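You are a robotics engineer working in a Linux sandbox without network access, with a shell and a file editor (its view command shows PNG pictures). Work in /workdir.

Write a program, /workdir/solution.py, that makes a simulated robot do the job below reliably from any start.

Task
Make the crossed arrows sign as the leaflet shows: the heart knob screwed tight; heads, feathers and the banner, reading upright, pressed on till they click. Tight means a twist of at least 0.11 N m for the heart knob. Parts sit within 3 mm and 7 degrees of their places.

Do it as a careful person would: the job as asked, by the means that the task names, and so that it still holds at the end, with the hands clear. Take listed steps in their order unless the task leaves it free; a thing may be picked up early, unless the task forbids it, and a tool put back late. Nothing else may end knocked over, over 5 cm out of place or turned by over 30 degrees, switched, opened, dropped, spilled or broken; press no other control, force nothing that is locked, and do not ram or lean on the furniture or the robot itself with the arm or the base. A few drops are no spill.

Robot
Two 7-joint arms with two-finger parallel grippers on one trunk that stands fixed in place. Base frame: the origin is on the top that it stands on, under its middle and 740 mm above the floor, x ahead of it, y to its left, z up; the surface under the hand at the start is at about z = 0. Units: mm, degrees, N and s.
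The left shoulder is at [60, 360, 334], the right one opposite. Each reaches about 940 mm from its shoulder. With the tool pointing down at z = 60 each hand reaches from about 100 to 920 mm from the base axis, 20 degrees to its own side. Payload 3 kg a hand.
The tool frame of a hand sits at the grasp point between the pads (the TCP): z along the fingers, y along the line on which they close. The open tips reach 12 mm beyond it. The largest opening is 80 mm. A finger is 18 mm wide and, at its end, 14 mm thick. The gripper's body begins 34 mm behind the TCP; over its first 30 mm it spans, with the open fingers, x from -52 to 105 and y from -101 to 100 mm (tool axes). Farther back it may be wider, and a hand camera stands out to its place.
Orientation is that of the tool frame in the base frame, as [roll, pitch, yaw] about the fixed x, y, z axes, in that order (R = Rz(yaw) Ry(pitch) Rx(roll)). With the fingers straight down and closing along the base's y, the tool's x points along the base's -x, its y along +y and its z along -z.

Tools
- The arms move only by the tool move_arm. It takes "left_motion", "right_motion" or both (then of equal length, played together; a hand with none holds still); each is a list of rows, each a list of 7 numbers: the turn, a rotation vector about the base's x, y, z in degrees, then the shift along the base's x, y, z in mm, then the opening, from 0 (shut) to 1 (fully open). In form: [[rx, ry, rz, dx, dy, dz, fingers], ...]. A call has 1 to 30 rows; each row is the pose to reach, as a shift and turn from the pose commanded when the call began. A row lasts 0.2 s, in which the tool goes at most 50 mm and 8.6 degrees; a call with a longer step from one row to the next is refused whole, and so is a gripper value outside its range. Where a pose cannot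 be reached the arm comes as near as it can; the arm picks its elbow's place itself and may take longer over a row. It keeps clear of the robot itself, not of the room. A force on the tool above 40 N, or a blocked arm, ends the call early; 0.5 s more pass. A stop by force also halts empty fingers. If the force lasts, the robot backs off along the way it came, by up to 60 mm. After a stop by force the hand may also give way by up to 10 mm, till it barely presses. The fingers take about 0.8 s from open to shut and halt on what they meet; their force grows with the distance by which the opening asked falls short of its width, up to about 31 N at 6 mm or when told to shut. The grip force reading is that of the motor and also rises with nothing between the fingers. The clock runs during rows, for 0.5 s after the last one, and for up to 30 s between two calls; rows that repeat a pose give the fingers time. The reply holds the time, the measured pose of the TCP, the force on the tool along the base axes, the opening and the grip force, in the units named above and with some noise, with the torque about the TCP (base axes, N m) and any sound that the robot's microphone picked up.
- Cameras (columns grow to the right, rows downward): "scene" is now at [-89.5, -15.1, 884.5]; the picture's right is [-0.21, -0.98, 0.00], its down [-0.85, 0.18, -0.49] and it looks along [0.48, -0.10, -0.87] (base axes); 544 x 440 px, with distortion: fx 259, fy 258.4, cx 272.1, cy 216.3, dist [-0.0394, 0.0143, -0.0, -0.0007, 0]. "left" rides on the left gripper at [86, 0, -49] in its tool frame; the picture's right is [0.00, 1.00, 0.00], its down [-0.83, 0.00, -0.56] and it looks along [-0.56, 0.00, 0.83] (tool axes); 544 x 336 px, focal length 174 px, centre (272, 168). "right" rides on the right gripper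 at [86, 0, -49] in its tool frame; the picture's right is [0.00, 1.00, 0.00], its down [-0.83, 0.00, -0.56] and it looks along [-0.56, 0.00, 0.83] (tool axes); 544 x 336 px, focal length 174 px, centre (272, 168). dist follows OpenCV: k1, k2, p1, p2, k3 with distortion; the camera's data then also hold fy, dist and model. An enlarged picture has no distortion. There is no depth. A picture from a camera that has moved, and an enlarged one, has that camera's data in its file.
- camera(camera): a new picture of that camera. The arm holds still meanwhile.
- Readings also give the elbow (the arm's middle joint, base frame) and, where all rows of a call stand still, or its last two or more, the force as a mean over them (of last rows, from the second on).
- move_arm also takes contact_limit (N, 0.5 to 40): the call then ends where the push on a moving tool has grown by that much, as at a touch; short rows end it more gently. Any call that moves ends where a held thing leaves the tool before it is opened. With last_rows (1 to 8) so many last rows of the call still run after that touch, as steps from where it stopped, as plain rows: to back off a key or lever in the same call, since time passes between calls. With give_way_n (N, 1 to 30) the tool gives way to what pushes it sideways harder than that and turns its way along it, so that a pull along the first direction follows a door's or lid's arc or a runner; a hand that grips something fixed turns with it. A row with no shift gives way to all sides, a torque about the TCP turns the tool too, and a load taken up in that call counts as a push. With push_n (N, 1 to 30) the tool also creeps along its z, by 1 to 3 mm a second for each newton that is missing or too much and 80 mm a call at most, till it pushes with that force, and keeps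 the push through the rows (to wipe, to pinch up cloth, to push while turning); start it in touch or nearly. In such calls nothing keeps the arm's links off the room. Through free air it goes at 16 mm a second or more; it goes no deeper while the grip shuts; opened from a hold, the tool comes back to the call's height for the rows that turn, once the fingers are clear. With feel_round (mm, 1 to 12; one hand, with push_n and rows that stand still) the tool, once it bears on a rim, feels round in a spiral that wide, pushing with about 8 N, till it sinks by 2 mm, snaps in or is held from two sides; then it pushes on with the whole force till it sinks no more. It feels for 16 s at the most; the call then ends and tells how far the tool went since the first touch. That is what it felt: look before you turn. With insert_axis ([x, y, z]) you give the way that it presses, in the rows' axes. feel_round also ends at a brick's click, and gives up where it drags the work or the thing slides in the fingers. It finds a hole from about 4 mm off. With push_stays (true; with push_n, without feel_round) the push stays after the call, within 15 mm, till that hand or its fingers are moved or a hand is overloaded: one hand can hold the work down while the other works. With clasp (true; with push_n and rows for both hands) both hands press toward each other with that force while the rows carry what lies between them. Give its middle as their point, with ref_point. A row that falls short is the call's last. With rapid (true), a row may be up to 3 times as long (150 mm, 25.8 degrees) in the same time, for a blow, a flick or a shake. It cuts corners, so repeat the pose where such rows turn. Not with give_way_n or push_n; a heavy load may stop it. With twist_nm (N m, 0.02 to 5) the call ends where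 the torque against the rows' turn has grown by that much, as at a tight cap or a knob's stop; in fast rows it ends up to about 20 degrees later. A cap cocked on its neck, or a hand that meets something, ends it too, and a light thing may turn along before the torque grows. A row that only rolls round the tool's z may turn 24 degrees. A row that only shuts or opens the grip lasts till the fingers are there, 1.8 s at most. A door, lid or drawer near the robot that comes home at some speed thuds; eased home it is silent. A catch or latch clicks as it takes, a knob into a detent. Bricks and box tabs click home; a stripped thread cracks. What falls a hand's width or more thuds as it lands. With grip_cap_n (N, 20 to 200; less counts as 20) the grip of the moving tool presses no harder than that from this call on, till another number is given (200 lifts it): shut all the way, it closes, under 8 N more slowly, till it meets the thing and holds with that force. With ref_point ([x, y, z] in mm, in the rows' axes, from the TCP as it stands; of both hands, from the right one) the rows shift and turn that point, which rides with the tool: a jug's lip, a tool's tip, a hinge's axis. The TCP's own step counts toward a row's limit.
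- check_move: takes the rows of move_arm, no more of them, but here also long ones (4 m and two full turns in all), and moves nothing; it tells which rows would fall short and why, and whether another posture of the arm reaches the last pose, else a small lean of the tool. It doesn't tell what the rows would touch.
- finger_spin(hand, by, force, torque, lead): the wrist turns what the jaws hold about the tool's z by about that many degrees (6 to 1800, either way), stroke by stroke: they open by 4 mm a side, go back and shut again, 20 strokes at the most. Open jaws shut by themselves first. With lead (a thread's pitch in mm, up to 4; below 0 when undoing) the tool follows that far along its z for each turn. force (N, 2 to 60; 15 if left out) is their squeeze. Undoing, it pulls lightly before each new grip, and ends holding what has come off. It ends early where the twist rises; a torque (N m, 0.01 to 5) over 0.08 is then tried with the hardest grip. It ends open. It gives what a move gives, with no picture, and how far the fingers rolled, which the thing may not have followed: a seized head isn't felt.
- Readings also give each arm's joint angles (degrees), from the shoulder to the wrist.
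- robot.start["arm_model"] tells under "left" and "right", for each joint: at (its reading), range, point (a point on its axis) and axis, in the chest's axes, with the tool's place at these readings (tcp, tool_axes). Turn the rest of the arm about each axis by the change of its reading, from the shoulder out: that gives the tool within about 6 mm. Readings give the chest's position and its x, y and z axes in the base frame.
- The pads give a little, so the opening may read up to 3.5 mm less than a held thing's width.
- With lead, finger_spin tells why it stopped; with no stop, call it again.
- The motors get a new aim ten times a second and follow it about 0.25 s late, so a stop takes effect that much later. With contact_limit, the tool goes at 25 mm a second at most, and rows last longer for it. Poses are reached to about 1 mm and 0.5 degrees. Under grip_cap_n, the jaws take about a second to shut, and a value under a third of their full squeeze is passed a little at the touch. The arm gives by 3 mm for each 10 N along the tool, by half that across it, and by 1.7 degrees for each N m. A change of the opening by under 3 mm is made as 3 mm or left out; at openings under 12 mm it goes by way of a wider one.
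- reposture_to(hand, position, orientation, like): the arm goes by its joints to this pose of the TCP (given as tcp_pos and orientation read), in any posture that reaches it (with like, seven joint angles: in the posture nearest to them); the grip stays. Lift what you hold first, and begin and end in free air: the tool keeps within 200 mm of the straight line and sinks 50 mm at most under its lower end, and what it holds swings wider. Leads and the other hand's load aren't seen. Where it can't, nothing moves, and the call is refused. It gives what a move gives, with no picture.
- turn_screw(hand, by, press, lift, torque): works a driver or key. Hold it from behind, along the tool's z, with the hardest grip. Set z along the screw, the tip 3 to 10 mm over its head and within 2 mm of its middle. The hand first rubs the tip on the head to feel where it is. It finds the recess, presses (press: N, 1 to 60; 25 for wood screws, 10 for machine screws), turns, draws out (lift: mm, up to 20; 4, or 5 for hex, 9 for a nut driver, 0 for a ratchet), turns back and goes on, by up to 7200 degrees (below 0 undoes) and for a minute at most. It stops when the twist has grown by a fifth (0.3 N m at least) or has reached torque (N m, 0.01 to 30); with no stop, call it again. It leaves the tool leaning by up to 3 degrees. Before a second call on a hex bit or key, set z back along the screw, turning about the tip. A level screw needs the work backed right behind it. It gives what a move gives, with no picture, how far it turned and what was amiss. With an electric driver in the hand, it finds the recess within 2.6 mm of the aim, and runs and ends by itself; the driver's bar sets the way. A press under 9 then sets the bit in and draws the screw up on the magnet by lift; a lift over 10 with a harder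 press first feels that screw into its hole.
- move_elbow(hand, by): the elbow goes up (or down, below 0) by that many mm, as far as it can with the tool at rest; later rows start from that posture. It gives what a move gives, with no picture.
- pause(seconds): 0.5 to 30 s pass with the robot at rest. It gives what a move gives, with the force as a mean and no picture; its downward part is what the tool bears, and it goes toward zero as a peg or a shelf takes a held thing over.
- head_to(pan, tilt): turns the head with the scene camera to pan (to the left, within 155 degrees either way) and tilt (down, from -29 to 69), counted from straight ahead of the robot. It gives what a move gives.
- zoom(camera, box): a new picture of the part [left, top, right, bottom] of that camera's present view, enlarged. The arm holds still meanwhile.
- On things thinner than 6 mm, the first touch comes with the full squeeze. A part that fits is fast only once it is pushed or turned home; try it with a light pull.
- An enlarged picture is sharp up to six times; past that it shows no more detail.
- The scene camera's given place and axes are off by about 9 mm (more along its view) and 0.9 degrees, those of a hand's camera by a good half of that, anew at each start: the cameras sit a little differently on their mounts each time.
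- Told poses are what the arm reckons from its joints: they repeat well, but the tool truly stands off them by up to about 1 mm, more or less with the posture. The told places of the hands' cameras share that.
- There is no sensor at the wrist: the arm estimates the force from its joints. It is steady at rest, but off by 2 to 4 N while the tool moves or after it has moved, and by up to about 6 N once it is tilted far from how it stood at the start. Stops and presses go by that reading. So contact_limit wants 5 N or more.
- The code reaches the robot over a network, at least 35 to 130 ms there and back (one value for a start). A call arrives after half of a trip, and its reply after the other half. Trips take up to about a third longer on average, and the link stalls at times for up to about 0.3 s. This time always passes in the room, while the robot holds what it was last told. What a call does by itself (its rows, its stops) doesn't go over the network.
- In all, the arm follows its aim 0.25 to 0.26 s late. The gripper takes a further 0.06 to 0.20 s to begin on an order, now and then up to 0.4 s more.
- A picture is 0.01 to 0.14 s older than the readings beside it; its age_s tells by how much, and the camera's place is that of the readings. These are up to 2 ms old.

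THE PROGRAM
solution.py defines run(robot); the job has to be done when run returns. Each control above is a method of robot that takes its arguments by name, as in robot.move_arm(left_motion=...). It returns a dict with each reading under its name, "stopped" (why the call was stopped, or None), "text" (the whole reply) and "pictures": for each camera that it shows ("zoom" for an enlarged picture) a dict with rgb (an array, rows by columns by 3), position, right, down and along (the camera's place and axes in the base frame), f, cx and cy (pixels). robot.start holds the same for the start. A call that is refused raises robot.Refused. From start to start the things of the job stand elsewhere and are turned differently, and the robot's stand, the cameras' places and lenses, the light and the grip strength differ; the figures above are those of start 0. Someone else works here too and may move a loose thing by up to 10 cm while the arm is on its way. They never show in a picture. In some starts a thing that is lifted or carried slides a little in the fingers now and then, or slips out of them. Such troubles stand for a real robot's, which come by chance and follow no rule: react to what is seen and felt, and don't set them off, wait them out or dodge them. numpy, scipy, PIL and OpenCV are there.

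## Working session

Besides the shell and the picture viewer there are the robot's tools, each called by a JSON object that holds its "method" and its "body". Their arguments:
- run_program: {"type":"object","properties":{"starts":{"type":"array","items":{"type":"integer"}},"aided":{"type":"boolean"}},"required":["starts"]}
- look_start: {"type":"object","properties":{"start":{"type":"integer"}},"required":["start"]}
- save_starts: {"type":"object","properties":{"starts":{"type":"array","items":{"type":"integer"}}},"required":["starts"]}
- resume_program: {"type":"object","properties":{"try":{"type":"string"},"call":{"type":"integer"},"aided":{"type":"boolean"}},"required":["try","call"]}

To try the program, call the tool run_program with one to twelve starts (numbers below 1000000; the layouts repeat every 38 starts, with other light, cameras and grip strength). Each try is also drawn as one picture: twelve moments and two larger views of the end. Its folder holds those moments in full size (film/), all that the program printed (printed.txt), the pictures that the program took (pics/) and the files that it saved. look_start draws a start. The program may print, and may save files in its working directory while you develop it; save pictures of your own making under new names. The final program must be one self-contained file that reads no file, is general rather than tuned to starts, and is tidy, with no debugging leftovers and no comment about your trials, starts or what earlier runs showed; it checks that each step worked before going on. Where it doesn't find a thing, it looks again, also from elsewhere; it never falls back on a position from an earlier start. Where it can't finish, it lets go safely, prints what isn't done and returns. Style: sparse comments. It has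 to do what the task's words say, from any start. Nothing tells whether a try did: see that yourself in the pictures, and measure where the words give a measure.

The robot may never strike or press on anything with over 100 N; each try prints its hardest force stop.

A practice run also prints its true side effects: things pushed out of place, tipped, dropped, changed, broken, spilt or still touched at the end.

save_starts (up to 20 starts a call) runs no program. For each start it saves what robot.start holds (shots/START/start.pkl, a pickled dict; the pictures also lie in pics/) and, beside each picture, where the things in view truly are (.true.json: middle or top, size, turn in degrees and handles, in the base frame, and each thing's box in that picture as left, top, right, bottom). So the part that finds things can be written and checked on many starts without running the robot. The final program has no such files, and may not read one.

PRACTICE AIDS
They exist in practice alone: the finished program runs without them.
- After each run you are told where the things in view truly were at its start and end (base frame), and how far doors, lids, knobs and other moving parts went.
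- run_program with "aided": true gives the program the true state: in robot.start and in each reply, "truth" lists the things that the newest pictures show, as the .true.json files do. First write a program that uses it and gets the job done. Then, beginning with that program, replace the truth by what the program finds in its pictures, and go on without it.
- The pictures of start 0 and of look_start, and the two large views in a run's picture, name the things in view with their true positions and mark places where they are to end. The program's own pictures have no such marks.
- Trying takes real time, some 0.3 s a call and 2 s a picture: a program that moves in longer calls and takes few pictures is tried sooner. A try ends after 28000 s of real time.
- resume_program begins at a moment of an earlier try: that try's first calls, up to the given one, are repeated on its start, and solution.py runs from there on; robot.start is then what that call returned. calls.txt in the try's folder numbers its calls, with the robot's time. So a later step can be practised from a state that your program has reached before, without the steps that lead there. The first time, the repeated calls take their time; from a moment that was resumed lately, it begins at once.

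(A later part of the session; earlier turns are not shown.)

```bash
cd /workdir; cat dev/src/f_drive.py
```

```text
GIVE = 0.3  # mm for each newton along the tool


def strides(a, b, laden=False):
    """The largest change of a joint between each posture of a and each of b.

    The last joint counts little unless it swings a long load or far round; so do the first and third where they
    cancel out.
    """
    a, b = a[:, None], np.atleast_2d(b)
    change = np.abs(a - b)
    shoulder, net = change[..., [0, 2]].max(2), np.abs(a[..., 0] + a[..., 2] - b[:, 0] - b[:, 2])
    shoulder = net.clip(shoulder * np.minimum(1, 0.2 + (np.abs(a[..., 1]) + np.abs(b[:, 1])) / 15), shoulder)
    wrist = change[..., 6] * np.where(laden | (change[..., 6] > 180), 0.7, 0.125)
    return np.max([shoulder, wrist, change[..., [1, 3, 4, 5]].max(2)], 0)


def between(A, B, share):
    T = A @ twist(untwist(inv(A) @ B) * share)
    T[:3, 3] = A[:3, 3] + share * (B[:3, 3] - A[:3, 3])
    return T


class Arm:
    """Moves one arm and takes its pictures. pose is where the hand is, aim where it was last told to be."""

    def __init__(self, robot, side, room, home):
        self.robot, self.side, self.home, self.other = robot, side, home, None
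        self.chain = Chain(side, robot.start, room)
        self.base = self.chain.shoulder[:2]
        self.mount, self.calibrated, self.handicap = np.eye(4), False, 2.0
        self.opening, self.clicks = 80.0, 0
        self.dice, self.refused = np.random.default_rng(0), np.zeros((0, 7))
        self.read(robot.start)
        self.aim, self.parked, self.table, self.lens = self.pose, self.joints, None, None

    def read(self, reply):
        self.pose = frame(*reply[self.side + '_tcp_pos'], *reply[self.side + '_orientation'][::-1])
        self.joints = np.array(reply[self.side + '_joint angles'], float)
        self.force = np.array(reply[self.side + '_wrist_force'], float)
        self.moment = np.array(reply[self.side + '_moment'], float)
        self.width = reply[self.side + '_width']

    def call(self, name, aim, **arguments):
        """Makes a call that is meant to end at aim; returns why it was stopped, if it was."""
        reply = getattr(self.robot, name)(**arguments)
        self.read(reply)
        self.other.read(reply)
        self.clicks += any(sound in str(reply.get('heard')) for sound in ('snap', 'click'))
        aim = at_height(aim, self.pose[2, 3])
        self.aim = raised(aim if max(apart(aim, self.pose)) < 1.3 else self.pose, -GIVE * self.force[2] * (self.force[2] > 6))
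        return reply['stopped']

    # Postures.

    def obstacle(self):
        """The other arm, which stays parked while this one works."""
        return np.vstack([self.other.chain.balls(self.other.parked)[0], self.other.chain.foot])

    def postures(self, T, near=None, stride=45):
        joints = self.chain.solve(T, min(9, stride / 5))
        joints = joints[(np.abs(joints[:, None] - self.refused).max(2) > 6).all(1)]
        if near is not None:
            joints = joints[(strides(joints, near, self.chain.laden) < stride).any(1)]
        cost = self.chain.strain(joints, self.obstacle()) if len(joints) else np.zeros(0)
        return joints[cost < np.inf], cost[cost < np.inf]

    def thread(self, poses, start=None, stride=42):
        """The easiest run of postures through the poses, and its cost; infinite if there is none."""
        layers, before, total = [], start, np.zeros(1)
        for T in poses:
            joints, strain = self.postures(T, before, stride)
            if not len(joints):
                return np.inf, None
            step = np.zeros((len(joints), 1)) if before is None else strides(joints, before, self.chain.laden) / stride
            sums = np.where(step < 1, total + step ** 2, np.inf)
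            layers.append((joints, sums.argmin(1)))
            before, total = joints, sums.min(1) + strain
        run, index = [], total.argmin()
        for joints, parents in layers[::-1]:
            run.insert(0, joints[index])
            index = parents[index]
        return total.min() / len(poses), run

    def ease(self, *poses):
        return self.thread(poses)[0]

    def above(self, T, dz):
        """The pose dz higher. Close to either arm's base it also lies further out, where the hand has room."""
        outward = min(T[:2, 3] - self.base, T[:2, 3] - self.other.base, key=norm)
        shift = max(0, 215 - norm(outward)) * np.clip((T[2, 3] + dz - 40) / 55, 0, 1)
        return frame(*unit(outward) * shift, dz) @ T

    def ascent(self, T, dz):
        return [self.above(T, step) for step in (28, 52) if step < dz - 10] + [self.above(T, dz)]

    def course(self, lift, last, start=None):
        """The easiest postures through the poses of lift, a level arc round the arm's base, and the last poses."""
        A, B = lift[-1], last[0]
        ends = np.array([A[:2, 3], B[:2, 3]]) - self.base
        radii, bearings = norm(ends, axis=1), np.degrees(np.arctan2(ends[:, 1], ends[:, 0]))
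        turn, best, t = heading(B @ inv(A)), (np.inf, None), np.linspace(0, 1, 201)
        spins = turn, turn - np.copysign(360, turn)
        for delay, middle, spin in itertools.product((0, 0.3), (radii.mean(), 320, 420), spins):
            if delay and best[1]:
                break
            radius = np.interp(t, (0, 0.35, 0.65, 1), (radii[0], middle, middle, radii[1]))
            places = self.base + radius[:, None] * arc(0, 0, 1, *bearings, len(t))
            yaws = np.interp(t, (delay, 1 - delay), (0, spin))
            steps = np.cumsum(norm(np.diff(places, axis=0), axis=1) / 40 + np.abs(np.diff(yaws)) / 20) // 1
            way = [frame(*places[k] - A[:2, 3]) @ about(at_height(A, max(A[2, 3], B[2, 3])), A[:2, 3], yaws[k])
                   for k in np.flatnonzero(np.diff(steps)) + 1]
            cost, run = self.thread([*lift, *way, *last], start)
            best = min(best, (cost + len(way) / 35, run), key=first)
            if best[0] < 2:
                break
        return best

    # Straight moves of the tool.

    def rows(self, poses):
        turns = Rotation.from_matrix([T[:3, :3] @ self.aim[:3, :3].T for T in poses]).as_rotvec(degrees=True)
        for before, turn in zip(turns, turns[1:]):
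            turn[:] = min(turn, turn - 360 * unit(turn), key=lambda option: norm(option - before))
        shifts = [T[:3, 3] - self.aim[:3, 3] for T in poses]
        return {self.side + '_motion': np.c_[turns, shifts, np.full(len(poses), self.opening / 80)].tolist()}

    def steps(self, way, speed, spin):
        """Cuts a way into calls, each a list of poses that starts and ends gently."""
        way = [self.aim, *way]
        marks = np.cumsum([0] + [max(mm / speed, degrees / spin, 1e-6) for mm, degrees in map(apart, way, way[1:])])
        cuts, calls = np.linspace(0, marks[-1], int(marks[-1] // 20) + 2), []
        for a, b in zip(cuts, cuts[1:]):
            pace = np.r_[0.5, np.ones(int(b - a)), 0.5] if b - a > 1 else np.ones(1)
            index = np.interp(a + (b - a) * np.cumsum(pace) / pace.sum(), marks, np.arange(len(way)))
            calls.append([between(way[int(i)], way[int(i) + 1], i % 1) for i in index.clip(0, len(way) - 1 - 1e-9)])
        return calls

    def can_follow(self, *way):
        """Whether the arm can be left to pick its own postures along the way."""
        try:
            return self.joints[3] < 163 and 'would fall short' not in self.robot.check_move(**self.rows(way))['text']
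        except self.robot.Refused:
            return False

    def glide(self, *way, speed=30.0, **options):
        """Follows straight lines through the poses, speed mm to a row; returns why it was stopped, if it was."""
        if self.can_follow(*way):
            stops = (self.call('move_arm', poses[-1], **self.rows(poses), **options) for poses in self.steps(way, speed, 7))
            stopped = next(filter(None, stops), None)
            if "robot's body" not in str(stopped) and (stopped or max(apart(self.aim, way[-1])) < 3.5):
                return stopped
            way = way[-1:]
        return self.inch(way, min(3 * speed, 20), options.get('contact_limit', np.inf))

    def inch(self, way, size, contact_limit=np.inf):
        poses, force = sum(self.steps(way, size, size / 2), []), self.force[2]
        return self.follow(poses, 6 + 0.7 * size, lambda: self.force[2] - force > contact_limit)

    def follow(self, poses, stride, enough=bool, push=0.0):
        """Passes through the poses by short joint moves, in postures that the arm would not pick itself."""
        poses = list(poses)
        for _ in range(8):
            runs = (self.thread(poses, self.joints, stride * slack)[1] for slack in (1, 1.5, 2.2))
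            try:
                for like in next(filter(None, runs), ()):
                    stopped = self.reposture(at_height(poses[0], self.pose[2, 3] - GIVE * push) if push else poses[0], like)
                    if stopped or enough():
                        return stopped or 'touch'
                    poses.pop(0)
            except Blocked:
                continue
            break
        if poses:
            raise Trouble(f'the {self.side} arm cannot move that way')

    def go(self, *way, speed=30.0):
        """A move through free air that has to arrive."""
        stopped = self.glide(*way, speed=speed)
        if not stopped and max(apart(self.pose, way[-1])) > 1.3:
            stopped = self.glide(way[-1], speed=speed)
        if stopped or max(apart(self.pose, way[-1])) > 2:
            raise Trouble(f'the {self.side} hand did not arrive ({stopped or "out of reach"})')

    def rise(self, height, speed=30.0):
        """Lifts the hand; where the arm can't go straight up, it also moves outward or leans on the way."""
        start = self.aim
        outward = unit(np.r_[start[:2, 3] - self.base, 0])

        def way(mm, degrees):
            swerve = np.r_[outward * mm @ start[:3, :3], np.cross((0, 0, degrees), outward) @ start[:3, :3]]
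            return [T @ twist(swerve * min(1, (T - start)[2, 3] / 50)) for T in self.ascent(start, height - start[2, 3])]

        if start[2, 3] < height - 5:
            ways = [way(*swerve) for swerve in ((0, 0), (35, 0), (0, -10), (0, 10), (70, 0), (0, -20), (0, 20))]
            found = next((way for way in ways if self.thread(way, self.joints, 30)[1]), None)
            if found or self.can_follow(*ways[0]):
                self.go(*found or ways[0], speed=speed)
            else:
                self.wriggle(height)

    def wriggle(self, height):
        """Works the hand upward out of a tight spot by small joint moves."""
        for _ in range(15):
            joints = (self.joints + self.dice.normal(0, 3, (800, 7))).clip(self.chain.low + 1, self.chain.high - 1)
            shift = self.chain.frames(joints)[:, 7, :3, 3] - self.pose[:3, 3]
            room = np.min(self.chain.clearances(joints, self.obstacle()), 0)
            gain = shift[:, 2].clip(max=22) - 0.6 * norm(shift[:, :2], axis=1) + 1.5 * room.clip(max=15)
            try:
                self.swing(joints[gain.argmax()], 0)
            except Blocked:
                continue
            print('   wriggled', xyz(self.pose), room[gain.argmax()])  # DEBUG
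            if self.pose[2, 3] > height - 5:
                return
        raise Trouble(f'the {self.side} hand cannot rise')

    def lower(self, goal, speed=1.0):
        """Creeps to the pose; returns how far above it the hand met something."""
        if self.glide(goal, speed=speed, contact_limit=8) and self.force[2] < 6:
            self.glide(goal, speed=speed, contact_limit=8)
        return self.pose[2, 3] - goal[2, 3]

    def push(self, force, seconds=2.0):
        """Bears down with this force; by small steps and only till a click where the arm has to be led."""
        if self.can_follow(raised(self.aim, -GIVE * force)):
            return self.call('move_arm', self.aim, **self.rows([self.aim] * int(5 * seconds)), push_n=force)
        clicks, poses = self.clicks, [raised(self.aim, -depth) for depth in np.arange(1.5, GIVE * force + 6, 1.5)]
        return self.follow(poses, 4, lambda: self.clicks > clicks or self.force[2] > force - 3)

    def unload(self):
        """Eases off a push, so that the hand stays where it is when it lets go."""
        for _ in range(2):
            if self.force[2] > 6:
                self.glide(at_height(self.aim, self.pose[2, 3]), speed=2)

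    def grip(self, opening):
        self.opening = float(np.clip(opening, 0, 80))
        self.call('move_arm', self.aim, **self.rows([self.aim] * 2))

    # Moves by the joints.

    def reposture(self, T, like):
        angles = Rotation.from_matrix(T[:3, :3]).as_euler('xyz', degrees=True).tolist()
        try:
            return self.call('reposture_to', T, hand=self.side, position=T[:3, 3].tolist(), orientation=angles,
                             like=like.tolist())
        except self.robot.Refused:
            return self.shun(like)

    def shun(self, posture):
        self.refused = np.vstack([self.refused[-60:], posture])
        raise Blocked(f'the {self.side} arm cannot take that posture')

    def route(self, goal, margin):
        """Postures to pass through so that straight joint moves stay clear; None if none are found."""
        start, other = self.joints, self.obstacle()
        least = np.minimum((margin, 15, 115), np.min(self.chain.clearances(np.array([start, goal]), other), 1) - 2)

        def clear(a, b):
            joints = np.linspace(a, b, int(np.abs(b - a).max() / 4) + 3)
            return (self.chain.frames(joints)[:, 7, 2, 3].min() > 88
                    and (np.min(self.chain.clearances(joints, other), 1) > least).all())

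        if clear(start, goal):
            return [goal]
        for scatter, count in itertools.product((15, 30, 50), (1, 2)):
            middles = np.linspace(start, goal, count + 2)[1:-1]
            vias = (middles + self.dice.normal(0, scatter, (60, 1, 7))).clip(self.chain.low + 5, self.chain.high - 5)
            for via in sorted(vias, key=lambda via: norm(via - middles)):
                if all(map(clear, [start, *via], [*via, goal])):
                    return [*via, goal]
        return None

    def swing(self, goal, depth=3):
        """A straight joint move, in pieces along which the tool strays little."""
        path = self.chain.frames(np.linspace(self.joints, goal, 11))[:, 7]
        ends = path[[0, -1], :3, 3]
        stray = norm(path[:, :3, 3] - np.linspace(*ends, 11), axis=1).max()
        if depth and (stray > 150 or path[:, 2, 3].min() < ends[:, 2].min() - 35):
            self.swing((self.joints + goal) / 2, depth - 1)
            return self.swing(goal, depth - 1)
        stopped = self.reposture(path[-1], goal)
        if stopped:
            raise Trouble(f'the {self.side} arm was stopped ({stopped})')

    def travel(self, goal, like=None):
        """Takes the hand to a pose in free air by its joints, in an easy posture."""
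        self.rise(100)
        joints, cost = self.postures(goal)
        cost = cost + norm(joints - self.joints, axis=1) / 200 if like is None else norm(joints - like, axis=1) / 20 + cost / 4
        for margin in (10, 20, 35, 10, 20):
            if not np.isfinite(cost).any():
                break
            choice = joints[cost.argmin()]
            cost[norm(joints - choice, axis=1) < 1.2 * margin] = np.inf
            try:
                for posture in self.route(choice, margin) or ():
                    self.swing(posture)
            except Blocked:
                continue
            if max(apart(self.pose, goal)) < 5:
                return
        raise Trouble(f'the {self.side} arm found no way')

    def carry(self, *last):
        """Takes the load, low and level, to the first of these poses in a posture that suits the others. False if it can't."""
        mm, degrees = apart(self.pose, last[0])
        if mm < 40 and degrees < 20 and self.can_follow(*last):
            self.go(last[0])
            return True
        for _ in range(6):
            run = self.course([self.pose], last, self.joints)[1]
            if run is None:
                break
            run = run[1:len(run) - len(last) + 1]
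            try:
                while run:
                    count = next((n for n in range(min(len(run), 6), 1, -1) if self.keeps_level(run[n - 1])), 1)
                    self.swing_level(run[count - 1])
                    run = run[count:]
                return True
            except Blocked:
                continue
        return False

    def hoist(self, *last):
        """Like carry, but higher up and by any way that is clear."""
        high = self.above(last[0], 55)
        run = self.thread([high, *last])[1]
        if run:
            self.rise(high[2, 3])
            self.travel(high, run[0])
            self.go(last[0])
        return bool(run)

    def keeps_level(self, goal):
        joints = np.linspace(self.joints, goal, 15)
        path = self.chain.frames(joints)[:, 7]
        sag = path[:, 2, 3] - path[[0, -1], 2, 3].min()
        clear = np.min(self.chain.clearances(joints, self.obstacle())) > 8
        return clear and -3 < sag.min() and sag.max() < 20 and np.ptp(path[:, 2, 2]) < 0.002

    def swing_level(self, goal, depth=3):
        if depth and np.abs(goal - self.joints).max() > 13 and not self.keeps_level(goal):
            middle = (self.joints + goal) / 2
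            A, M, B = self.chain.frames([self.joints, middle, goal])[:, 7]
            T = between(A, B, 0.5)
            joints = self.chain.solve(about(T, T[:2, 3], heading(M @ inv(T))), 1.5)
            joints = joints[np.abs(joints - middle).max(1) < 0.3 * np.abs(goal - self.joints).max()]
            if len(joints):
                self.swing_level(joints[norm(joints - middle, axis=1).argmin()], depth - 1)
                return self.swing_level(goal, depth - 1)
        room = self.chain.clearances(np.linspace(self.joints, goal, 9), self.obstacle())[1]
        return self.swing(goal) if room.min() > min(0, room[0] - 2) else self.shun(goal)

    def park(self):
        if max(apart(self.pose, self.home)) > 10:
            self.travel(self.home)
        self.parked = self.joints

    def picture(self, points=None):
        """The hand camera's whole picture, or the enlarged part of it that holds these points."""
        hand = (self.pose, self.width)
        if points is None:
            self.lens = View(self.robot.camera(camera=self.side)['pictures'][self.side], self.table, self.mount, hand)
            self.lens_offset, self.table = inv(self.pose) @ self.lens.told, self.lens.table
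            if self.calibrated:
                self.chain.room.update(self.lens)
            return self.lens
        self.lens.told = self.pose @ self.lens_offset
        self.lens.place(self.mount)
        return View(enlarged(self.robot, self.side, self.lens, points), self.table, self.mount, hand)


def enlarged(robot, camera, whole, points):
    pixels = whole.project(np.asarray(points, float)).clip(0, whole.size)
    low, high = pixels.min(0), pixels.max(0)
    half = whole.size / 2 * np.clip(((high - low + 8) / whole.size).max(), 1 / 6, 1)
    middle = ((low + high) / 2).clip(half, whole.size - half)
    corners = np.r_[np.floor(middle - half), np.ceil(middle + half)].clip(0, np.tile(whole.size, 2))
    return robot.zoom(camera=camera, box=[int(c) for c in corners])['pictures']['zoom']
```

```bash
cd /workdir; cat dev/src/g_look.py
```

```text
# ---------------------------------------------------------------- the kit, and where it is

TILTS = 0, 15, 30, 45, -10, -20, -27


def tip_depth(tilt):
    """How far the fingertips reach below the TCP."""
    return 12 * np.cos(np.radians(tilt)) + 9 * np.sin(np.radians(abs(tilt)))


def grips_on(shape, mounting, spare):
    """Grips from (x, y, turn, height of what the fingertips stay above). Spare and tilted ones only lay a part elsewhere."""
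    grips, pad = [], lattice((-9, -50), (9, 50), 0.2)
    for (x, y, yaw, floor), half_turn, tilt in itertools.product([*mounting, *spare], (0, 180), TILTS):
        level = frame(x, y, 0, yaw + half_turn)
        across = pad[shape.height_at(apply(level, pad)) > floor + 1][:, 1]
        height = floor + 2 + tip_depth(0 if shape is KNOB else tilt)
        pose = level @ tool(0, (across.min() + across.max()) / 2, height, 0, tilt)
        grips.append(Grip(pose, np.ptp(across) + 0.6, tilt, (x, y, yaw, floor) in mounting and not tilt))
    return grips


def tilting(shape, grip, angle):
    """The grip with a way on which the hand tilts by this angle, keeping the part and itself just clear of the table."""
    way = []
    for turn, gap in zip(np.linspace(0, angle, 8), (0, 3, 4, 4, 4, 4, 3, 0.5)):
        T = grip.pose @ frame(pitch=turn)
        lowest = apply(T @ inv(grip.pose), shape.corners)[:, 2].min()
        way.append(raised(T, max(gap - lowest, 12 - apply(T, (-52, 0, -49))[2])))
    return grip._replace(mounts=True, way=way)


def shaft_grips(fallen, side):
    """A fallen shaft is pinched by two of its pegs and rolled over its far edge."""
    rolls = [frame(0, -7 * side, angle / 40, roll=side * angle) @ frame(0, 7 * side) for angle in range(0, 57, 8)]
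    pinches = [(tool(x, 17.2 * side, 13.8, -90 * side), width) for x, width in ((-77, 35), (84.5, 18))]
    lifting = grips_on(fallen, (), [(x, 0, 0, 0) for x in (-22, 22, -45, 60)])
    return [Grip(T, width, 0, True, [roll @ T for roll in rolls]) for T, width in pinches] + lifting


def knob_grips(tipped):
    """A tipped knob is tilted back, as far as the hand can."""
    along = grips_on(tipped, (), [(0, 0, 0, 0)])
    angles = [-grip.pose[1, 1] * min(tipped.angle - 12, 72) for grip in along]
    righting = [tilting(tipped, *way) for way in zip(along, angles) if -28 < way[0].tilt + way[1] < 46]
    high = [(0, 0, 0, 13), (0, 0, 90, 13)] * bool(tipped.height > 35)
    return righting + along + grips_on(tipped, (), [(0, 0, 90, 0), *high])


def flipping_grips(shape):
    """A flat part that lies face down is taken by one end, stood on the other and leant past its balance."""
    ends = [(x, 0, 0, 0) for x in {HEAD: [-25], FEATHER: [-28, 17], BANNER: [-30, 30]}.get(shape, [])]
    inward = [grip for grip in grips_on(shape, (), ends) if grip.pose[0, 3] * grip.pose[0, 0] > 0]
    return [tilting(shape, grip, 106) for grip in inward if grip.tilt < -15]


class Thing:
    """A part of the kit. It belongs at seat, in its host's frame; at spot, fingertips can press it home.

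    forms holds the grips for each shape in which it may lie.
    """

    def __init__(self, name, shape, colour, host=None, seat=None, spot=0, grips=(), spare=()):
        self.name, self.shape, self.colour, self.host, self.seat, self.spot = name, shape, colour, host, seat, spot
        self.pose, self.placed, self.done, self.dropped, self.face_down = None, False, False, False, False
        self.doubts, self.decoys, self.relays, self.seen_closely = Counter(), [], 0, False
        self.upright, self.forms = shape, {shape: grips_on(shape, grips, spare)}
        self.forms.update((fallen, shaft_grips(fallen, side)) for side, fallen in FALLEN.get(shape, {}).items())
        self.forms.update((tipped, knob_grips(tipped)) for tipped in TIPPED if shape is KNOB)
        self.flips = [grip._replace(mounts=False) for grip in self.forms[shape]] + flipping_grips(shape)
        self.extent = np.vstack([form.corners for form in self.forms])

    @property
    def grips(self):
        return self.flips if self.face_down else self.forms[self.shape]

    @property
    def fallen(self):
        return self.face_down or self.shape is not self.upright

    def goal(self):
        return self.host.pose @ self.seat

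    def in_place(self, pose):
        """Whether it would stand on its pegs or its stud in this pose, home or not."""
        off = inv(self.goal()) @ pose
        if self.shape is KNOB:
            return norm(off[:2, 3]) < 6 and -10 < off[2, 3] < 2 and lean(off) < 10
        return norm(off[:2, 3]) < 2.8 and -4 < off[2, 3] < 6 and lean(off) < 6 and abs(heading(off)) < 4 and not self.fallen


def kit():
    """The sign, and its parts in the leaflet's order."""
    sign = Thing('sign', SIGN, PINK)
    arrows = [('white', WHITE, SHAFTS[0], 45), ('brown', BROWN, SHAFTS[1], 135)]
    shafts = [Thing(f'{name} shaft', shape, colour, sign, frame(z=18, yaw=yaw), -25, [(x, 0, 0, 0) for x in (-20, 20, -55, 55)],
                    [(-77, 0, 0, 0), (85, 0, 0, 0), (-77, 0, 90, 13.5), (84.5, 0, 90, 13.5)])
              for name, colour, shape, yaw in arrows]
    knob = Thing('heart knob', KNOB, RED, sign, frame(z=38, yaw=29), 0, [(0, 0, 45, 12), (0, 0, 135, 12)],
                 [(0, 0, 0, 12), (0, 3, 90, 12), (0, 13, 90, 12), (-6, -6, 45, 12), (6, -6, 135, 12), (3, 3, 45, 12), (-3, 3, 135, 12)])
    heads = [Thing(f'{name} head', HEAD, colour, shaft, frame(95.5, 0, 14), -11, [(-20, 0, 0, 0)],
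                   [(0, y, 90, 0) for y in (0, -6, 6)] + [(x, 0, yaw, 0) for x in (-13, -22) for yaw in (27, -27)] + [(-30, 0, 0, 0), (-12, 0, 0, 0)])
             for (name, colour, _, _), shaft in zip(arrows, shafts)]
    feathers = [Thing(f'{name} feather', FEATHER, colour, shaft, frame(-85, 0, 14), 8, [(8, 0, 0, 0)],
                      [(0, 0, 90, 0), (-10, 0, 0, 0), (-26, 0, 0, 0), (22, 0, 0, 0)])
                for (name, colour, _, _), shaft in zip(arrows, shafts)]
    banner = Thing('banner', BANNER, BLACK, sign, frame(0, -92, 18), 0, [(0, 0, 0, 0)], [(-26, 0, 0, 0), (26, 0, 0, 0)])
    return sign, [*shafts, knob, *heads, *feathers, banner]


class Bench:
    """Keeps track of the room and the kit by the cameras."""
    LOW, HIGH = np.array([0, -950]), np.array([700, 500])

    def __init__(self, robot):
        self.robot, self.room = robot, Room()
        self.sign, self.parts = kit()
        self.arms = [Arm(robot, 'right', self.room, tool(270, -835, 330, 114)), Arm(robot, 'left', self.room, tool(380, 450, 400))]
        self.arms[0].other, self.arms[1].other = self.arms[::-1]

    def assembly(self):
        return [self.sign] + [part for part in self.parts if part.placed]

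    def cover(self, thing):
        return [(other.shape, other.pose) for other in self.assembly() if other is not thing and other.pose is not None]

    def put(self, thing, pose):
        """Notes a thing's pose; what is mounted on it goes along."""
        for part in self.parts:
            if part.placed and part.host is thing:
                self.put(part, pose @ inv(thing.pose) @ part.pose)
        thing.pose = pose

    def match(self, thing, shape, guess, views, loose):
        """The best fit near a rough guess, over the turns that its outline leaves open."""
        spread = (10, 10, 4 * loose, loose, loose, 10)
        if thing is self.sign:
            mounted = [(part.shape, part.colour, inv(thing.pose) @ part.pose) for part in self.assembly()[1:]]
            T, score = sign_turn(fit(SIGN, guess, views, (10, 10, 4 * loose, loose / 4, loose / 4, 0), reach=8)[0], views, mounted), -1
            for x, y in ((0, 0), (0, 0), (2.5, 0), (-2.5, 0), (0, 2.5), (0, -2.5)):
                if score < 0.85:
                    guess = frame(*T[:3, 3], heading(T)) @ frame(x, y)
                    found = fit(SIGN, guess, views, (*spread[:5], 2), [(shape, guess @ seat) for shape, _, seat in mounted], 4)
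                    T, score = max((T, score), found, key=second)
            return T, score
        rough, turns = (shape, range(0, 360, 30)) if thing.upright is KNOB else (thing.upright, (0,))
        T, score = max((fit(rough, guess @ frame(yaw=turn), views, spread, self.cover(thing), 7) for turn in turns), key=second)
        if shape is BANNER:
            view = max(views, key=lambda view: view.shows(view.project(apply(T, BANNER.corners))).sum())
            T = T @ frame(yaw=180 * (lettering(T, view) < 0))
        if thing.upright in SHAFTS:
            T, score = fit(shape, shaft_ends(T, views, thing.colour), views, spread, self.cover(thing), 4)
        return T, score

    def identify(self, thing, guess, views, loose):
        """The pose, the score and the form that fit best near a rough guess. The upright form is favoured."""
        best = *self.match(thing, thing.upright, guess, views, loose), thing.upright
        bar = best[1] + (0.06 if thing.upright is KNOB else 0.18)
        for form in list(thing.forms)[1:] if thing.pose is not None else ():
            if bar < 0.99:
                T, score = self.match(thing, form, guess, views, loose)
                if score > max(bar, form.proof):
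                    best, bar = (T, score, form), score
        return best

    def recognise(self, thing, views, low=LOW, high=HIGH, arm=None):
        """Looks for a thing in these pictures, and closer with the arm's camera. True if it is found."""
        best, found = {SIGN: 1.15, KNOB: 1.62}.get(thing.upright, 1.33), None
        loose = 0.0 if arm and arm.calibrated else 1.0
        taken = [other.pose[:2, 3] for other in self.assembly() if other is not thing and other.shape is thing.shape]
        levels = (0, -14, 14) if loose and thing is self.sign else (0,)
        guesses = [guess for z in levels for guess in sightings(thing.upright, thing.colour, views, low, high, z)]
        for guess, patch in sorted(guesses, key=second, reverse=True):
            if patch + 1 < best or any(norm(guess[:2, 3] - at) < 25 for at in taken + thing.decoys * (arm is None)):
                continue
            close = [arm.picture(apply(guess, thing.extent * (1.25, 1.25, 1)))] if arm else views
            T, score, shape = self.identify(thing, guess, close, loose)
            if arm: print('   saw', thing.name, xyz(T), round(patch, 2), round(score, 2), list(thing.forms).index(shape) or '')  # DEBUG
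            if patch + score > best and score > (0.55 if loose else shape.proof):
                best, found, thing.shape = patch + score, T, shape
                if best > 1.6:
                    break
        if found is not None:
            if thing.pose is None or apart(thing.pose, found)[0] > 35:
                thing.doubts.clear()
            self.put(thing, flat(found))
            thing.seen_closely = not loose
            self.room.vacate(apply(thing.pose, thing.shape.surface(2)) - (25 * loose, 0, 0))
        return found is not None

    def observe(self, arm, thing, radius=130):
        """Finds a thing anew near its last place, from where the arm is."""
        around = thing.pose[:2, 3]
        reach = radius + thing.shape.radius
        view = arm.picture()
        return self.recognise(thing, [view], around - reach, around + reach, arm) or self.aslant(arm, thing, view)

    def aslant(self, arm, thing, view):
        """Looks for a part that is not flat on the table: in its seat, on the sign or across something. True if found."""
        if thing is self.sign or not arm.calibrated:
            return False
        shape, guesses, places = thing.upright, [thing.pose] * bool(thing.pose[2, 3]), [(thing.pose, 5)]
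        if self.refine(self.sign, [view], reach=6.0):
            guesses.append(thing.goal())
            places = [(self.sign.pose, 18), (self.sign.pose, 30), *places]
        for T, z in places:
            guesses += [guess for guess, _ in sightings(shape, thing.colour, [view], T[:2, 3] - 170, T[:2, 3] + 170, z, 2)]
        turns = range(0, 360, 40) if shape is KNOB else (0, 180) if shape in SHAFTS else (0,)
        slants = [(0, 0), *arc(0, 0, min(14, 700 / shape.radius), n=4)]
        found, best = None, 0.7

        def coloured(form, T, views):
            colours, seen = sample(views, apply(T, form.surface(3)))
            return colours[seen, thing.colour].sum() / max(1, seen.sum())

        for guess in (guess for guess in guesses if best < 0.92 and coloured(shape, guess, [view]) > 0.2):
            close = [arm.picture(apply(guess, thing.extent * (1.3, 1.3, 1)))]
            for slant, form, yaw in itertools.product(slants, thing.forms, turns):
                T = guess @ frame(0, 0, 0, yaw, *slant)
                for reach in (9, 4):
                    T, score = fit(form, T, close, (8, 8, 6, 10, 10, 20), self.cover(thing), reach)
                if score > max(best, form.proof) and -3 < T[2, 3] < 65 and coloured(form, T, close) > 0.6:
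                    found, best, thing.shape = T, score, form
                if best > 0.96 and shape is KNOB:
                    break
            print('   aslant', thing.name, found is not None and xyz(inv(self.sign.pose) @ found), round(best, 2), list(thing.forms).index(thing.shape))  # DEBUG
        if found is not None:
            thing.pose = flat(found) if found[2, 3] < 3 and lean(found) < 4 else found
            thing.seen_closely, thing.placed = True, thing.in_place(found)
        return found is not None

    def refine(self, thing, views, spread=(3, 3, 0.3, 0.1, 0.1, 2), reach=4.0, load=()):
        """Fits a thing where it is thought to be. True if it is there."""
        T, score = fit(thing.shape, thing.pose, views, spread, [*self.cover(thing), *load], reach)
        print('      fit', thing.name, xyz(inv(thing.pose) @ T), round(score, 2))  # DEBUG
        there = score > (0.48 if thing is self.sign else 0.55)
        if there:
            self.put(thing, T if thing.pose[2, 3] else flat(T))
        return there

    def survey(self, things):
        """Looks over the whole table with the scene camera and the parked right hand. Returns what is not found."""
        for arm in sorted(self.arms, key=lambda arm: np.allclose(arm.joints, arm.parked, atol=1)):
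            arm.park()
        self.robot.head_to(pan=-15, tilt=62)
        whole = View(self.robot.camera(camera='scene')['pictures']['scene'])
        views = [View(enlarged(self.robot, 'scene', whole, np.c_[box(x, x + 395, y, y + 340), np.zeros(4)]), whole.table)
                 for x in (0, 395) for y in (-930, -590, -250, 90)]
        if not self.room.table.any():
            self.room.survey([whole, *views])
        missing = [thing for thing in things if not self.recognise(thing, views)]
        if missing:
            view = self.arms[0].picture()
            missing = [thing for thing in missing if not self.recognise(thing, [view], arm=self.arms[0])]
        return missing

    def use(self, arm):
        arm.other.park()
        return arm

    def vantages(self, point, height, arms=None):
        """Poses from which a hand camera sees this point well, the easiest first."""
        options = []
        for arm, yaw, back in itertools.product(arms or self.arms, range(0, 360, 30), (0.3, 0.7)):
            T = frame(*point, yaw=yaw) @ tool(50 - back * height, 0, height)
            options.append((arm.ease(T) + 2 * back + arm.handicap + max(apart(arm.pose, T)) / 400, arm, T))
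        return [option[1:] for option in sorted(options, key=first) if option[0] < np.inf]

    def tour(self, thing, count=3):
        """Takes a hand camera to a few sides of a thing's last place, and yields the arm at each."""
        used = []
        for arm, T in self.vantages(thing.pose[:2, 3], 190):
            if len(used) < count and all(apart(T, other)[1] > 80 for other in used):
                used.append(T)
                try:
                    if not arm.calibrated and thing is not self.sign:
                        self.calibrate(arm)
                    self.use(arm).travel(T)
                except Trouble:
                    continue
                yield arm

    def search(self, thing):
        """Looks near the last place, then over the whole table, then from above patch by patch."""
        if thing.pose is not None:
            if any(self.observe(arm, thing, 200) for arm in self.tour(thing)):
                return
            thing.decoys.append(thing.pose[:2, 3])
        if not self.survey([thing]):
            return
        for x, y in itertools.product((200, 480), (-260, -520, -780, 0, 260)):
            over_table = self.room.bare(lattice((x - 150, y - 150), (x + 150, y + 150), 10)).mean() > 0.1
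            for arm, T in self.vantages((x, y), 290)[:int(over_table)]:
                self.use(arm).travel(T)
                if self.recognise(thing, [arm.picture()], arm=arm):
                    return
        raise Trouble(f'the {thing.name} is nowhere to be seen')

    def calibrate(self, arm):
        """Finds how the hand camera really sits, from three sides of the sign."""
        seen, arm.handicap = [], arm.handicap + 3
        options = [frame(yaw=yaw) @ tool(-back, side, z) for yaw in range(0, 360, 30) for back, side, z in ((35, 40, 170), (70, -40, 210), (150, 0, 210))]
        for _ in range(9):
            poses = [frame(*self.sign.pose[:2, 3]) @ T for T in options]
            costs = [arm.ease(T) + norm(option[:2, 3]) / 100 + sum(4 * max(0, 1 - apart(T, view.hand[0])[1] / 110) for view, _ in seen)
                     for T, option in zip(poses, options)]
            if min(costs) == np.inf:
                break
            options.pop(int(np.argmin(costs)))
            self.use(arm).travel(poses[np.argmin(costs)])
            if not self.observe(arm, self.sign):
                seen = []
                self.search(self.sign)
                continue
            view = arm.picture(apply(self.sign.pose, SIGN.corners))
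            T, score = self.match(self.sign, SIGN, self.sign.pose, [view], 1.0)
            T, score = fit(SIGN, T, [view], (5, 5, 5, 1, 1, 1), self.cover(self.sign), 1.5)
            seen = seen[-2:] + [(view, T)] * int(score > 0.7)
            if len(seen) == 3 and self.solve_mount(arm, seen):
                return
        raise Trouble(f'the {arm.side} camera could not be calibrated')

    def solve_mount(self, arm, seen):
        rim, guess = np.c_[arc(0, 0, 110, n=8), np.full(8, 18)], self.sign.pose

        def misses(p):
            sign = apply(guess @ frame(p[6], p[7], 0, p[8]), rim)
            off = [apply(view.told @ twist(p[:6]) @ inv(view.pose) @ T, rim) - sign for view, T in seen]
            return np.r_[np.ravel(off), p[:6] / (6, 6, 6, 0.7, 0.7, 0.7)]

        p = optimize.least_squares(misses, np.zeros(9)).x
        error = np.abs(misses(p)[:-6]).max()
        print('   mount', arm.side, p[:6].round(2), round(error, 2))  # DEBUG
        if error < 0.8:
            arm.mount, arm.calibrated, arm.handicap = twist(p[:6]), True, 0.0
            self.put(self.sign, guess @ frame(p[6], p[7], 0, p[8]))
            self.sign.seen_closely = True
            arm.picture()
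        return arm.calibrated
```

```bash
cd /workdir; sed -n 1,400p dev/src/h_job.py
```

```text
# ---------------------------------------------------------------- the job

CARRY, HOVER, LOOK, ON_STUD, HOME = 66.0, 47.0, 90.0, 34.5, 32.0
TIGHT = 0.31  # N m: well over the 0.11 asked, as the reading is noisy
UNDERSIDE = [*itertools.product((-20, 20), range(-100, 101, 25), [-35]),
             *itertools.product((-52, 80, 95, 111), (-14, 14), [-49]),
             *itertools.product([-52], (-25, 25), (-90, -130, -170, -210))]


def fingertips(grip, near, far):
    """Points under the fingers, between these distances from the part's sides, in the part's frame."""
    side = lattice((-9, grip.width / 2 + near), (9, grip.width / 2 + far), 3).reshape(-1, 3)
    return apply(flat(grip.pose), np.vstack([side, -side]))


def alike(a, b):
    """Whether two grips put the fingertips in the same places."""
    return norm(a.pose[:3, 3] - b.pose[:3, 3]) < 5 and abs(a.pose[:3, 1] @ b.pose[:3, 1]) > 0.95


def covers(shape, margin, points):
    within = (points[..., :2] > shape.low - margin) & (points[..., :2] < shape.high + margin)
    return within.all(-1) & (norm(points[..., :2], axis=-1) < shape.radius + margin)


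def footprint(shape, margin):
    points = lattice(shape.low - margin + 1, shape.high + margin, 6)
    return points[covers(shape, margin, points)]


class Job(Bench):
    def __init__(self, robot):
        super().__init__(robot)
        self.knob = next(part for part in self.parts if part.shape is KNOB)
        self.held, self.facing, self.twists = None, None, [0.0]

    # Planning.

    def seating(self, part, grip_pose, goal):
        """The hand's poses from above a part's seat down to it; for the knob, on into its first quarter turn."""
        T = goal @ grip_pose
        turns = (-30, -60, -90) if part.shape is KNOB else ()
        return [raised(T, CARRY - goal[2, 3]), T, *[about(T, goal[:3, 3], angle) for angle in turns]]

    def seat_costs(self, part, goal):
        return {(arm, i): 0.0 if part.fallen else arm.ease(*self.seating(part, grip.pose, goal)) + self.sign.doubts[part, arm, i]
                for arm in self.arms for i, grip in enumerate(part.grips) if grip.mounts}

    def cramped(self, T):
        """Whether a tilted hand hangs low over something."""
        low = apply(T, UNDERSIDE)
        over_sign = norm(low[:, :2] - self.sign.pose[:2, 3], axis=1) < 135
        return ((low[:, 2] < 28) & ~self.room.bare(low) | (low[:, 2] < 45) & over_sign).any()

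    def fitted(self, part, pose, grip):
        """The grip, set higher where the part lies on other things so that the fingertips clear them; None if they can't."""
        if not pose[2, 3]:
            return grip
        tips = apply(levelled(pose), fingertips(grip, 2, 20))
        floor = [apply(pose, (*grip.pose[:2, 3], 0))[2]]
        for other in (self.sign, *self.parts):
            if other is not part and other.pose is not None:
                tops = other.shape.height_at(apply(inv(other.pose), tips))
                floor.extend(tops[tops > 0] + other.pose[2, 3])
        lift = max(0, max(floor) + 2 + tip_depth(0) - grip.pose[2, 3] - floor[0])
        if grip.tilt or grip.way or lift > (5 if part.shape.height < 12 else 9):
            return None
        return grip._replace(pose=raised(grip.pose, lift + floor[0] - pose[2, 3]), mounts=False)

    def grasps(self, part, pose, extra, count=6):
        """The few easiest ways to take a part from this pose; extra gives what each costs afterwards."""
        candidates, options = [], []
        for (arm, i), cost in extra.items():
            grip = self.fitted(part, pose, part.grips[i])
            if grip is None or cost == np.inf:
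                continue
            T = levelled(pose) @ grip.pose
            way = [pose @ step for step in grip.way] or [T]
            if any(map(self.cramped, way)):
                continue
            if pose is part.pose:
                cost += part.doubts[arm, i] + part.doubts[arm] + 8 * part.doubts[i] + min(1.0, max(apart(arm.pose, arm.above(T, LOOK))) / 100)
                cost += 0 if pose[2, 3] else 6 * (1 - self.room.bare(apply(pose, fingertips(grip, 8, 20))).mean())
            cost += arm.handicap + abs(grip.tilt) / 15 + norm(grip.pose[:2, 3]) / 40 + 0.5 * (not grip.mounts)
            candidates.append((cost, arm, i, way))
        for cost, arm, i, way in sorted(candidates, key=first):
            if len(options) == count and cost > options[-1][0]:
                break
            cost += arm.ease(*way[::-1], *arm.ascent(way[0], LOOK))
            options = sorted(options + [(cost, arm, i)] * bool(cost < np.inf), key=first)[:count]
        return options

    def any_grasps(self, part, pose, count):
        lifting = [i for i, grip in enumerate(part.grips) if not grip.way]
        return self.grasps(part, pose, dict.fromkeys(itertools.product(self.arms, lifting), 0.0), count)

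    def haul(self, part, pose, arm, i, spot=None):
        """The posture from which to take a part, and whether it can then be kept level as far as the spot or its seat."""
        grip = self.fitted(part, pose, part.grips[i])
        T = levelled(pose) @ grip.pose
        if part.fallen and spot is None:
            way = [pose @ step for step in grip.way]
            run = arm.thread([*arm.ascent(T, LOOK)[::-1], *way, *arm.ascent(way[-1], LOOK)], None, 30)[1]
            return run and run[0], bool(run)
        lift = [arm.above(T, LOOK), arm.above(T, 45), T, *arm.ascent(T, CARRY - pose[2, 3])]
        last = self.seating(part, grip.pose, part.goal()) if spot is None else [raised(spot @ grip.pose, CARRY), spot @ grip.pose]
        arm.chain.load(part.shape, inv(grip.pose))
        level = arm.course(lift, last)[1]
        run = level or arm.thread(lift)[1]
        arm.chain.load()
        return run and run[0], bool(level)

    def spots(self, part, arm, grip, start, seats=None):
        """Bare places near start to lay a part down; with seats, only those from which it can be mounted with ease."""
        points, misses = np.vstack([footprint(part.shape, 22), fingertips(grip, 15, 27)]), 0
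        places = lattice((120, -760), (480, 340), 40).reshape(-1, 3)
        poses = [(norm(place[:2] - start[:2, 3]) + abs(turn), frame(*place, heading(start) + turn))
                 for place in places if self.room.bare(place) for turn in (0, 45, -45, 90, -90)]
        for _, pose in sorted(poses, key=first):
            T = pose @ grip.pose
            if not self.room.bare(apply(pose, points)).all() or self.cramped(T) or arm.ease(raised(T, CARRY), T) > 4:
                continue
            onward = [way for cost, *way in self.grasps(part, pose, seats) if cost < min(seats.values()) + 4.5] if seats else []
            if not seats or onward and (misses > 25 or any(self.haul(part, pose, *way)[1] for way in onward[:2])):
                yield pose
            else:
                misses += 1 if onward else 0

    def plan(self, part, seats):
        """Which arm and grip take the part, in which posture, and where it is laid down first if it can't go straight on."""
        ways = [(np.inf, None)]

        def consider(cost, arm, i, spot):
            like, level = self.haul(part, part.pose, arm, i, spot)
            if like is not None:
                ways.append((cost + 12 * (not level), (arm, i, like, spot)))
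                ways.sort(key=first)

        for cost, arm, i in [] if part.pose[2, 3] else self.grasps(part, part.pose, seats):
            if cost < ways[0][0]:
                consider(cost, arm, i, None)
        detour = min(seats.values()) + 6 + 4 * part.relays
        for cost, arm, i in self.any_grasps(part, part.pose, 4) if detour < ways[0][0] else []:
            if cost + detour < ways[0][0]:
                for spot in itertools.islice(self.spots(part, arm, part.grips[i], part.pose, seats), 5):
                    consider(cost + detour, arm, i, spot)
                    if ways[0][0] <= cost + detour:
                        break
        return ways[0][1]

    def easing(self, part):
        """By how much to turn the sign so that a part's seat is easy to reach; mostly not at all."""
        waiting = [other for other in self.parts if not other.placed and other is not part]

        def cost(other, angle):
            return min(self.seat_costs(other, about(other.goal(), self.sign.pose[:2, 3], angle)).values())

        def total(angle):
            bother = (0.7 + abs(angle) / 300 + self.sign.doubts[part]) * bool(angle)
            return cost(part, angle) + bother + 0.25 * sum(min(cost(other, angle), 2) for other in waiting)

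        return 0 if cost(part, 0) < 1.4 else min(sorted(range(-180, 180, 30), key=abs), key=total)

    def nudges(self, part):
        """Pushes with the shut fingertips that bring a part to where it can be gripped; the best first."""
        tips = np.array(list(itertools.product((-9, 9), (-14, 0, 14), (12, 6, 0, -6))))
        options, best = [], np.inf
        for length, bearing in itertools.product((30, 60, 100), range(0, 360, 30)):
            along = frame(*part.pose[:2, 3], 0, bearing)
            shifts = [along @ frame(length * share) @ inv(along) for share in (0.33, 0.67, 1)]
            swept = np.vstack([apply(shift @ part.pose, footprint(part.shape, 6)) for shift in shifts])
            if best < length / 30 + 4 or self.crowded(part, swept).mean() > 0.02:
                continue
            body, ways = apply(inv(along) @ part.pose, part.shape.surface(2)), []
            for arm, yaw, tilt in itertools.product(self.arms, range(0, 360, 45), (0, -27, 20, 48)):
                hand = tool(0, 0, 2.5 + tip_depth(tilt), yaw, tilt)
                low = apply(hand, tips)
                low = low[low[:, 2] < part.shape.height + 3]
                start = along @ frame(body[np.abs(body[:, 1]) < np.abs(low[:, 1]).max() + 3, 0].min() - low[:, 0].max() - 4)
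                way = [start @ hand, *[shift @ start @ hand for shift in shifts]]
                if not self.crowded(part, apply(start, low)).any() and not any(map(self.cramped, way)):
                    cost = arm.ease(*arm.ascent(way[0], LOOK)[::-1], *way) + arm.handicap + abs(tilt) / 15
                    ways.append((cost + part.doubts[arm, bearing] + length / 30, arm, bearing, way))
            cost, *way = min(ways, key=first, default=(np.inf,))
            for after, _, _ in self.any_grasps(part, shifts[-1] @ part.pose, 1) if cost < best else []:
                print('   option', length, bearing, way[0].side, round(cost, 1), round(after, 1))  # DEBUG
                options.append((cost + after, *way))
                best = min(best, cost + after)
        return sorted(options, key=first)

    def crowded(self, part, points):
        """Which of the points have something other than this part on them."""
        return ~self.room.bare(points) & ~covers(part.shape, 12, apply(inv(part.pose), points))

    # Handling.

    def approach(self, arm, T, *onward):
        """Takes the hand to where it looks down on the pose T, in a posture that suits T and the poses after it."""
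        run = arm.thread([*arm.ascent(T, LOOK)[::-1], T, *onward], None, 30)[1]
        self.use(arm).travel(arm.above(T, LOOK), run and run[0])

    def nudge(self, part):
        """Slides a part over the table to where the hand can take it."""
        part.doubts['nudges'] += 1
        for _, arm, bearing, way in self.nudges(part)[:1]:
            if not arm.calibrated:
                return self.calibrate(arm)
            part.doubts[arm, bearing] += 3
            before = part.pose
            self.approach(arm, *way)
            if not self.observe(arm, part):
                return self.search(part)
            if max(apart(before, part.pose)) > 3:
                return None
            arm.grip(0)
            arm.go(*arm.ascent(way[0], LOOK)[1::-1])
            if arm.lower(way[0], 1.5) < 2:
                part.seen_closely = False
                arm.glide(*way[1:], speed=4, contact_limit=8)
                part.pose = frame(*(arm.pose - way[0])[:2, 3]) @ part.pose
                print('   slid', part.name, xyz(part.pose), arm.force)  # DEBUG
                arm.go(between(arm.aim, way[0], 4 / max(4, apart(arm.aim, way[0])[0])), speed=4)
            arm.rise(LOOK + 14)
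            return self.observe(arm, part)
        for arm in self.tour(part):
            self.observe(arm, part)
        raise Trouble(f'the {part.name} is out of reach')

    def take(self, arm, part, i):
        grip = self.fitted(part, part.pose, part.grips[i])
        part.doubts[arm, i] += 3
        part.doubts[arm] += 1
        if grip is None:
            raise Trouble(f'the fingers have no room beside the {part.name}')
        arm.grip(grip.width + 10)
        arm.go(*arm.ascent(levelled(part.pose) @ grip.pose, LOOK)[1::-1])
        view = arm.picture(apply(part.pose, part.shape.corners * 1.2))
        if not self.refine(part, [view]) or not self.reads_right(part, view):
            part.seen_closely = False
            raise Trouble(f'the {part.name} does not lie as was thought')
        T = levelled(part.pose) @ grip.pose
        arm.go(raised(T, 24))
        if arm.lower(T, 1.5) > 2:
            part.doubts.update(j for j, other in enumerate(part.grips) if alike(other, part.grips[i]))
            raise Trouble(f'something is in the way beside the {part.name}')
        self.clasp(arm, part, grip)
        print('   grip', part.name, arm.side, i, arm.width, xyz(inv(T) @ arm.pose), arm.force, arm.joints.round())  # DEBUG

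    def reads_right(self, part, view):
        """Whether the banner's words lie as expected. Notes it if they are hidden underneath."""
        if part.shape is not BANNER:
            return True
        words, was_down = lettering(part.pose, view), part.face_down
        part.face_down = part.dropped and abs(words) < 0.25
        print('   words', round(words, 2))  # DEBUG
        return part.face_down == was_down and (was_down or words > 0)

    def lift(self):
        arm, part, grip = self.held
        if not part.pose[2, 3]:
            self.room.note(apply(part.pose, lattice(part.shape.low, part.shape.high, 2)), True)
        arm.chain.load(part.shape, self.in_hand)
        arm.go(*arm.ascent(levelled(part.pose) @ grip.pose, CARRY - part.pose[2, 3]), speed=12)
        part.doubts.clear()

    def right(self):
        """Turns the held part back the way it belongs."""
        arm, part, grip = self.held
        arm.glide(*[part.pose @ step for step in grip.way[1:]], speed=4, contact_limit=15)
        print('   rolled', xyz(arm.pose), arm.force, arm.width)  # DEBUG
        self.let_go()
        part.shape, part.face_down = part.upright, False

    def clasp(self, arm, part, grip):
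        arm.grip(0)
        self.held, self.in_hand = (arm, part, grip), inv(grip.pose)
        self.check_grip()

    def check_grip(self):
        arm, part, grip = self.held
        if abs(arm.width + 1 - grip.width) > (3.5 if grip.mounts else 8):
            raise Trouble(f'the {part.name} is not held as it should be')

    def weigh_up(self, views):
        """Measures how the held part lies in the hand."""
        arm, part, grip = self.held
        self.check_grip()
        roll = 0.7 if part is self.knob else 0.1
        for spread, reach in (((2, 1, 1, roll, 2, 1), 3.0), ((8, 2, 4, 4 * roll, 10, 3), 8.0)):
            T, score = fit(part.shape, arm.pose @ self.in_hand, views, spread, self.cover(part), reach)
            print('      held', xyz(grip.pose @ inv(arm.pose) @ T), round(score, 2))  # DEBUG
            mm, degrees = apart(T @ grip.pose, arm.pose)
            if score > 0.55 and mm < 12 and degrees < 12:
                self.in_hand = inv(arm.pose) @ T
                return
        raise Trouble(f'the {part.name} has slid too far in the fingers')

    def let_go(self, clearance=10):
        """Opens the hand where it is and lifts it clear."""
        arm, part, grip = self.held
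        part.pose, part.seen_closely, self.held = arm.pose @ self.in_hand, False, None
        if not part.placed:
            part.pose = flat(part.pose)
        arm.chain.load()
        self.attempt(arm.unload)
        arm.grip(max(arm.width, grip.width) + clearance)
        arm.go(raised(arm.aim, 22), speed=6)
        arm.rise(arm.pose[2, 3] + LOOK - 22)

    def vacant(self, spot):
        """Checks by eye that a spot under the held part is still bare."""
        arm, part, _ = self.held
        before = self.room.table.copy()
        view, points = arm.picture(), apply(spot, footprint(part.shape, 5))
        seen = points[~view.hidden(points, [(part.shape, raised(arm.pose @ self.in_hand, dz)) for dz in (-4, 0, 4)])]
        taken = seen[~self.room.bare(seen)]
        self.room.table |= before
        if len(taken) > 0.15 * len(points):
            self.room.note(taken, False)
        return len(taken) <= 0.15 * len(points)

    def lay(self, spots):
        """Lays the held part on the first of these spots that it can get to, carried level if that can be done."""
        arm, part, _ = self.held
        for carry, options in zip((arm.carry, arm.hoist), itertools.tee(spots)):
            for spot in options:
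                T = spot @ inv(self.in_hand)
                free = self.room.bare(apply(spot, footprint(part.shape, 5))).mean() > 0.85
                if free and carry(raised(T, CARRY), T) and self.vacant(spot):
                    arm.go(raised(T, 30))
                    arm.lower(raised(T, -0.3))
                    return self.let_go()
        raise Trouble(f'there is no room to lay down the {part.name}')

    # Mounting.

    def line_up(self):
        """Brings the held part exactly over its seat, going by pictures that show both."""
        arm, part, _ = self.held
        for _ in range(4):
            way = self.seating(part, inv(self.in_hand), part.goal())
            if not (arm.carry(*way) or arm.hoist(*way)):
                raise Trouble(f'the {arm.side} arm cannot bring the {part.name} to its seat')
            self.check_grip()
            if self.refine(self.sign, [arm.picture()], reach=6.0, load=[(part.shape, arm.pose @ self.in_hand)]):
                break
            arm.rise(210)
            if not self.observe(arm, self.sign):
                self.sign.seen_closely = False
                raise Trouble('the sign is no longer there')
        views, seen = [arm.lens], False
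        for attempt in range(5):
            near = part.shape.corners[np.abs(part.shape.corners[:, 0]) < 50]
            wanted = np.vstack([apply(part.goal(), np.c_[box(-50, 50, -25, 25), np.zeros(4)]), apply(arm.pose @ self.in_hand, near)])
            views = [arm.picture()] * bool(attempt) + views[:not attempt]
            views.append(arm.picture(wanted))
            self.weigh_up(views)
            load = [(part.shape, arm.pose @ self.in_hand)]
            seen |= self.refine(self.sign, views, (2, 2, 0.5, 0.1, 0.1, 1), 3.0, load)
            seen |= part.host.placed and self.refine(part.host, views, (0.7, 0.7, 0.3, 0.1, 0.1, 0.7), 1.5, load)
            if not seen:
                raise Trouble(f'the seat of the {part.name} is not to be seen')
            goal = flat(part.goal(), HOVER)
            T = goal @ inv(self.in_hand)
            print('    off', xyz(inv(goal) @ arm.pose @ self.in_hand))  # DEBUG
            if max(apart(arm.pose, T)) < 1.8:
                return at_height(goal, self.height(part)) @ inv(self.in_hand)
            arm.go(T, speed=8)
        raise Trouble(f'the {part.name} could not be lined up')

    def height(self, part):
        return part.seat[2, 3] + (self.height(part.host) if part.host.host else 0)

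    def insert(self, arm, part, T, radius):
        """Lowers the held part into its seat, and tries round about where it lands on something. True once it is on."""
        limit, height = 6 if part.shape in (HEAD, FEATHER, BANNER) else 2.5, HOVER - self.height(part)
        ring = arc(0, 0, radius * (0.6 if part.shape in SHAFTS else 1), n=int(4.5 * radius))
        for x, y in [(0, 0), *ring]:
            arm.go(frame(x, y, height) @ T, speed=4)
            short = arm.lower(frame(x, y, -0.5) @ T)
            print('    short', round(short, 2), arm.force, xyz(inv(T) @ arm.pose), arm.joints[3])  # DEBUG
            if short < limit:
                return True
            arm.unload()
            height = min(short + 5, HOVER - self.height(part))
            arm.go(at_height(arm.aim, T[2, 3] + height), speed=4)
        return False

    def attach(self):
        arm, part, _ = self.held
        clicks = arm.clicks
        for radius in (1.2, 2.1, 1.2):
            T = self.line_up()
            if self.insert(arm, part, T, radius):
                break
            arm.go(raised(T, CARRY - self.height(part)), speed=8)
        else:
            raise Trouble(f'the {part.name} does not go on')
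```

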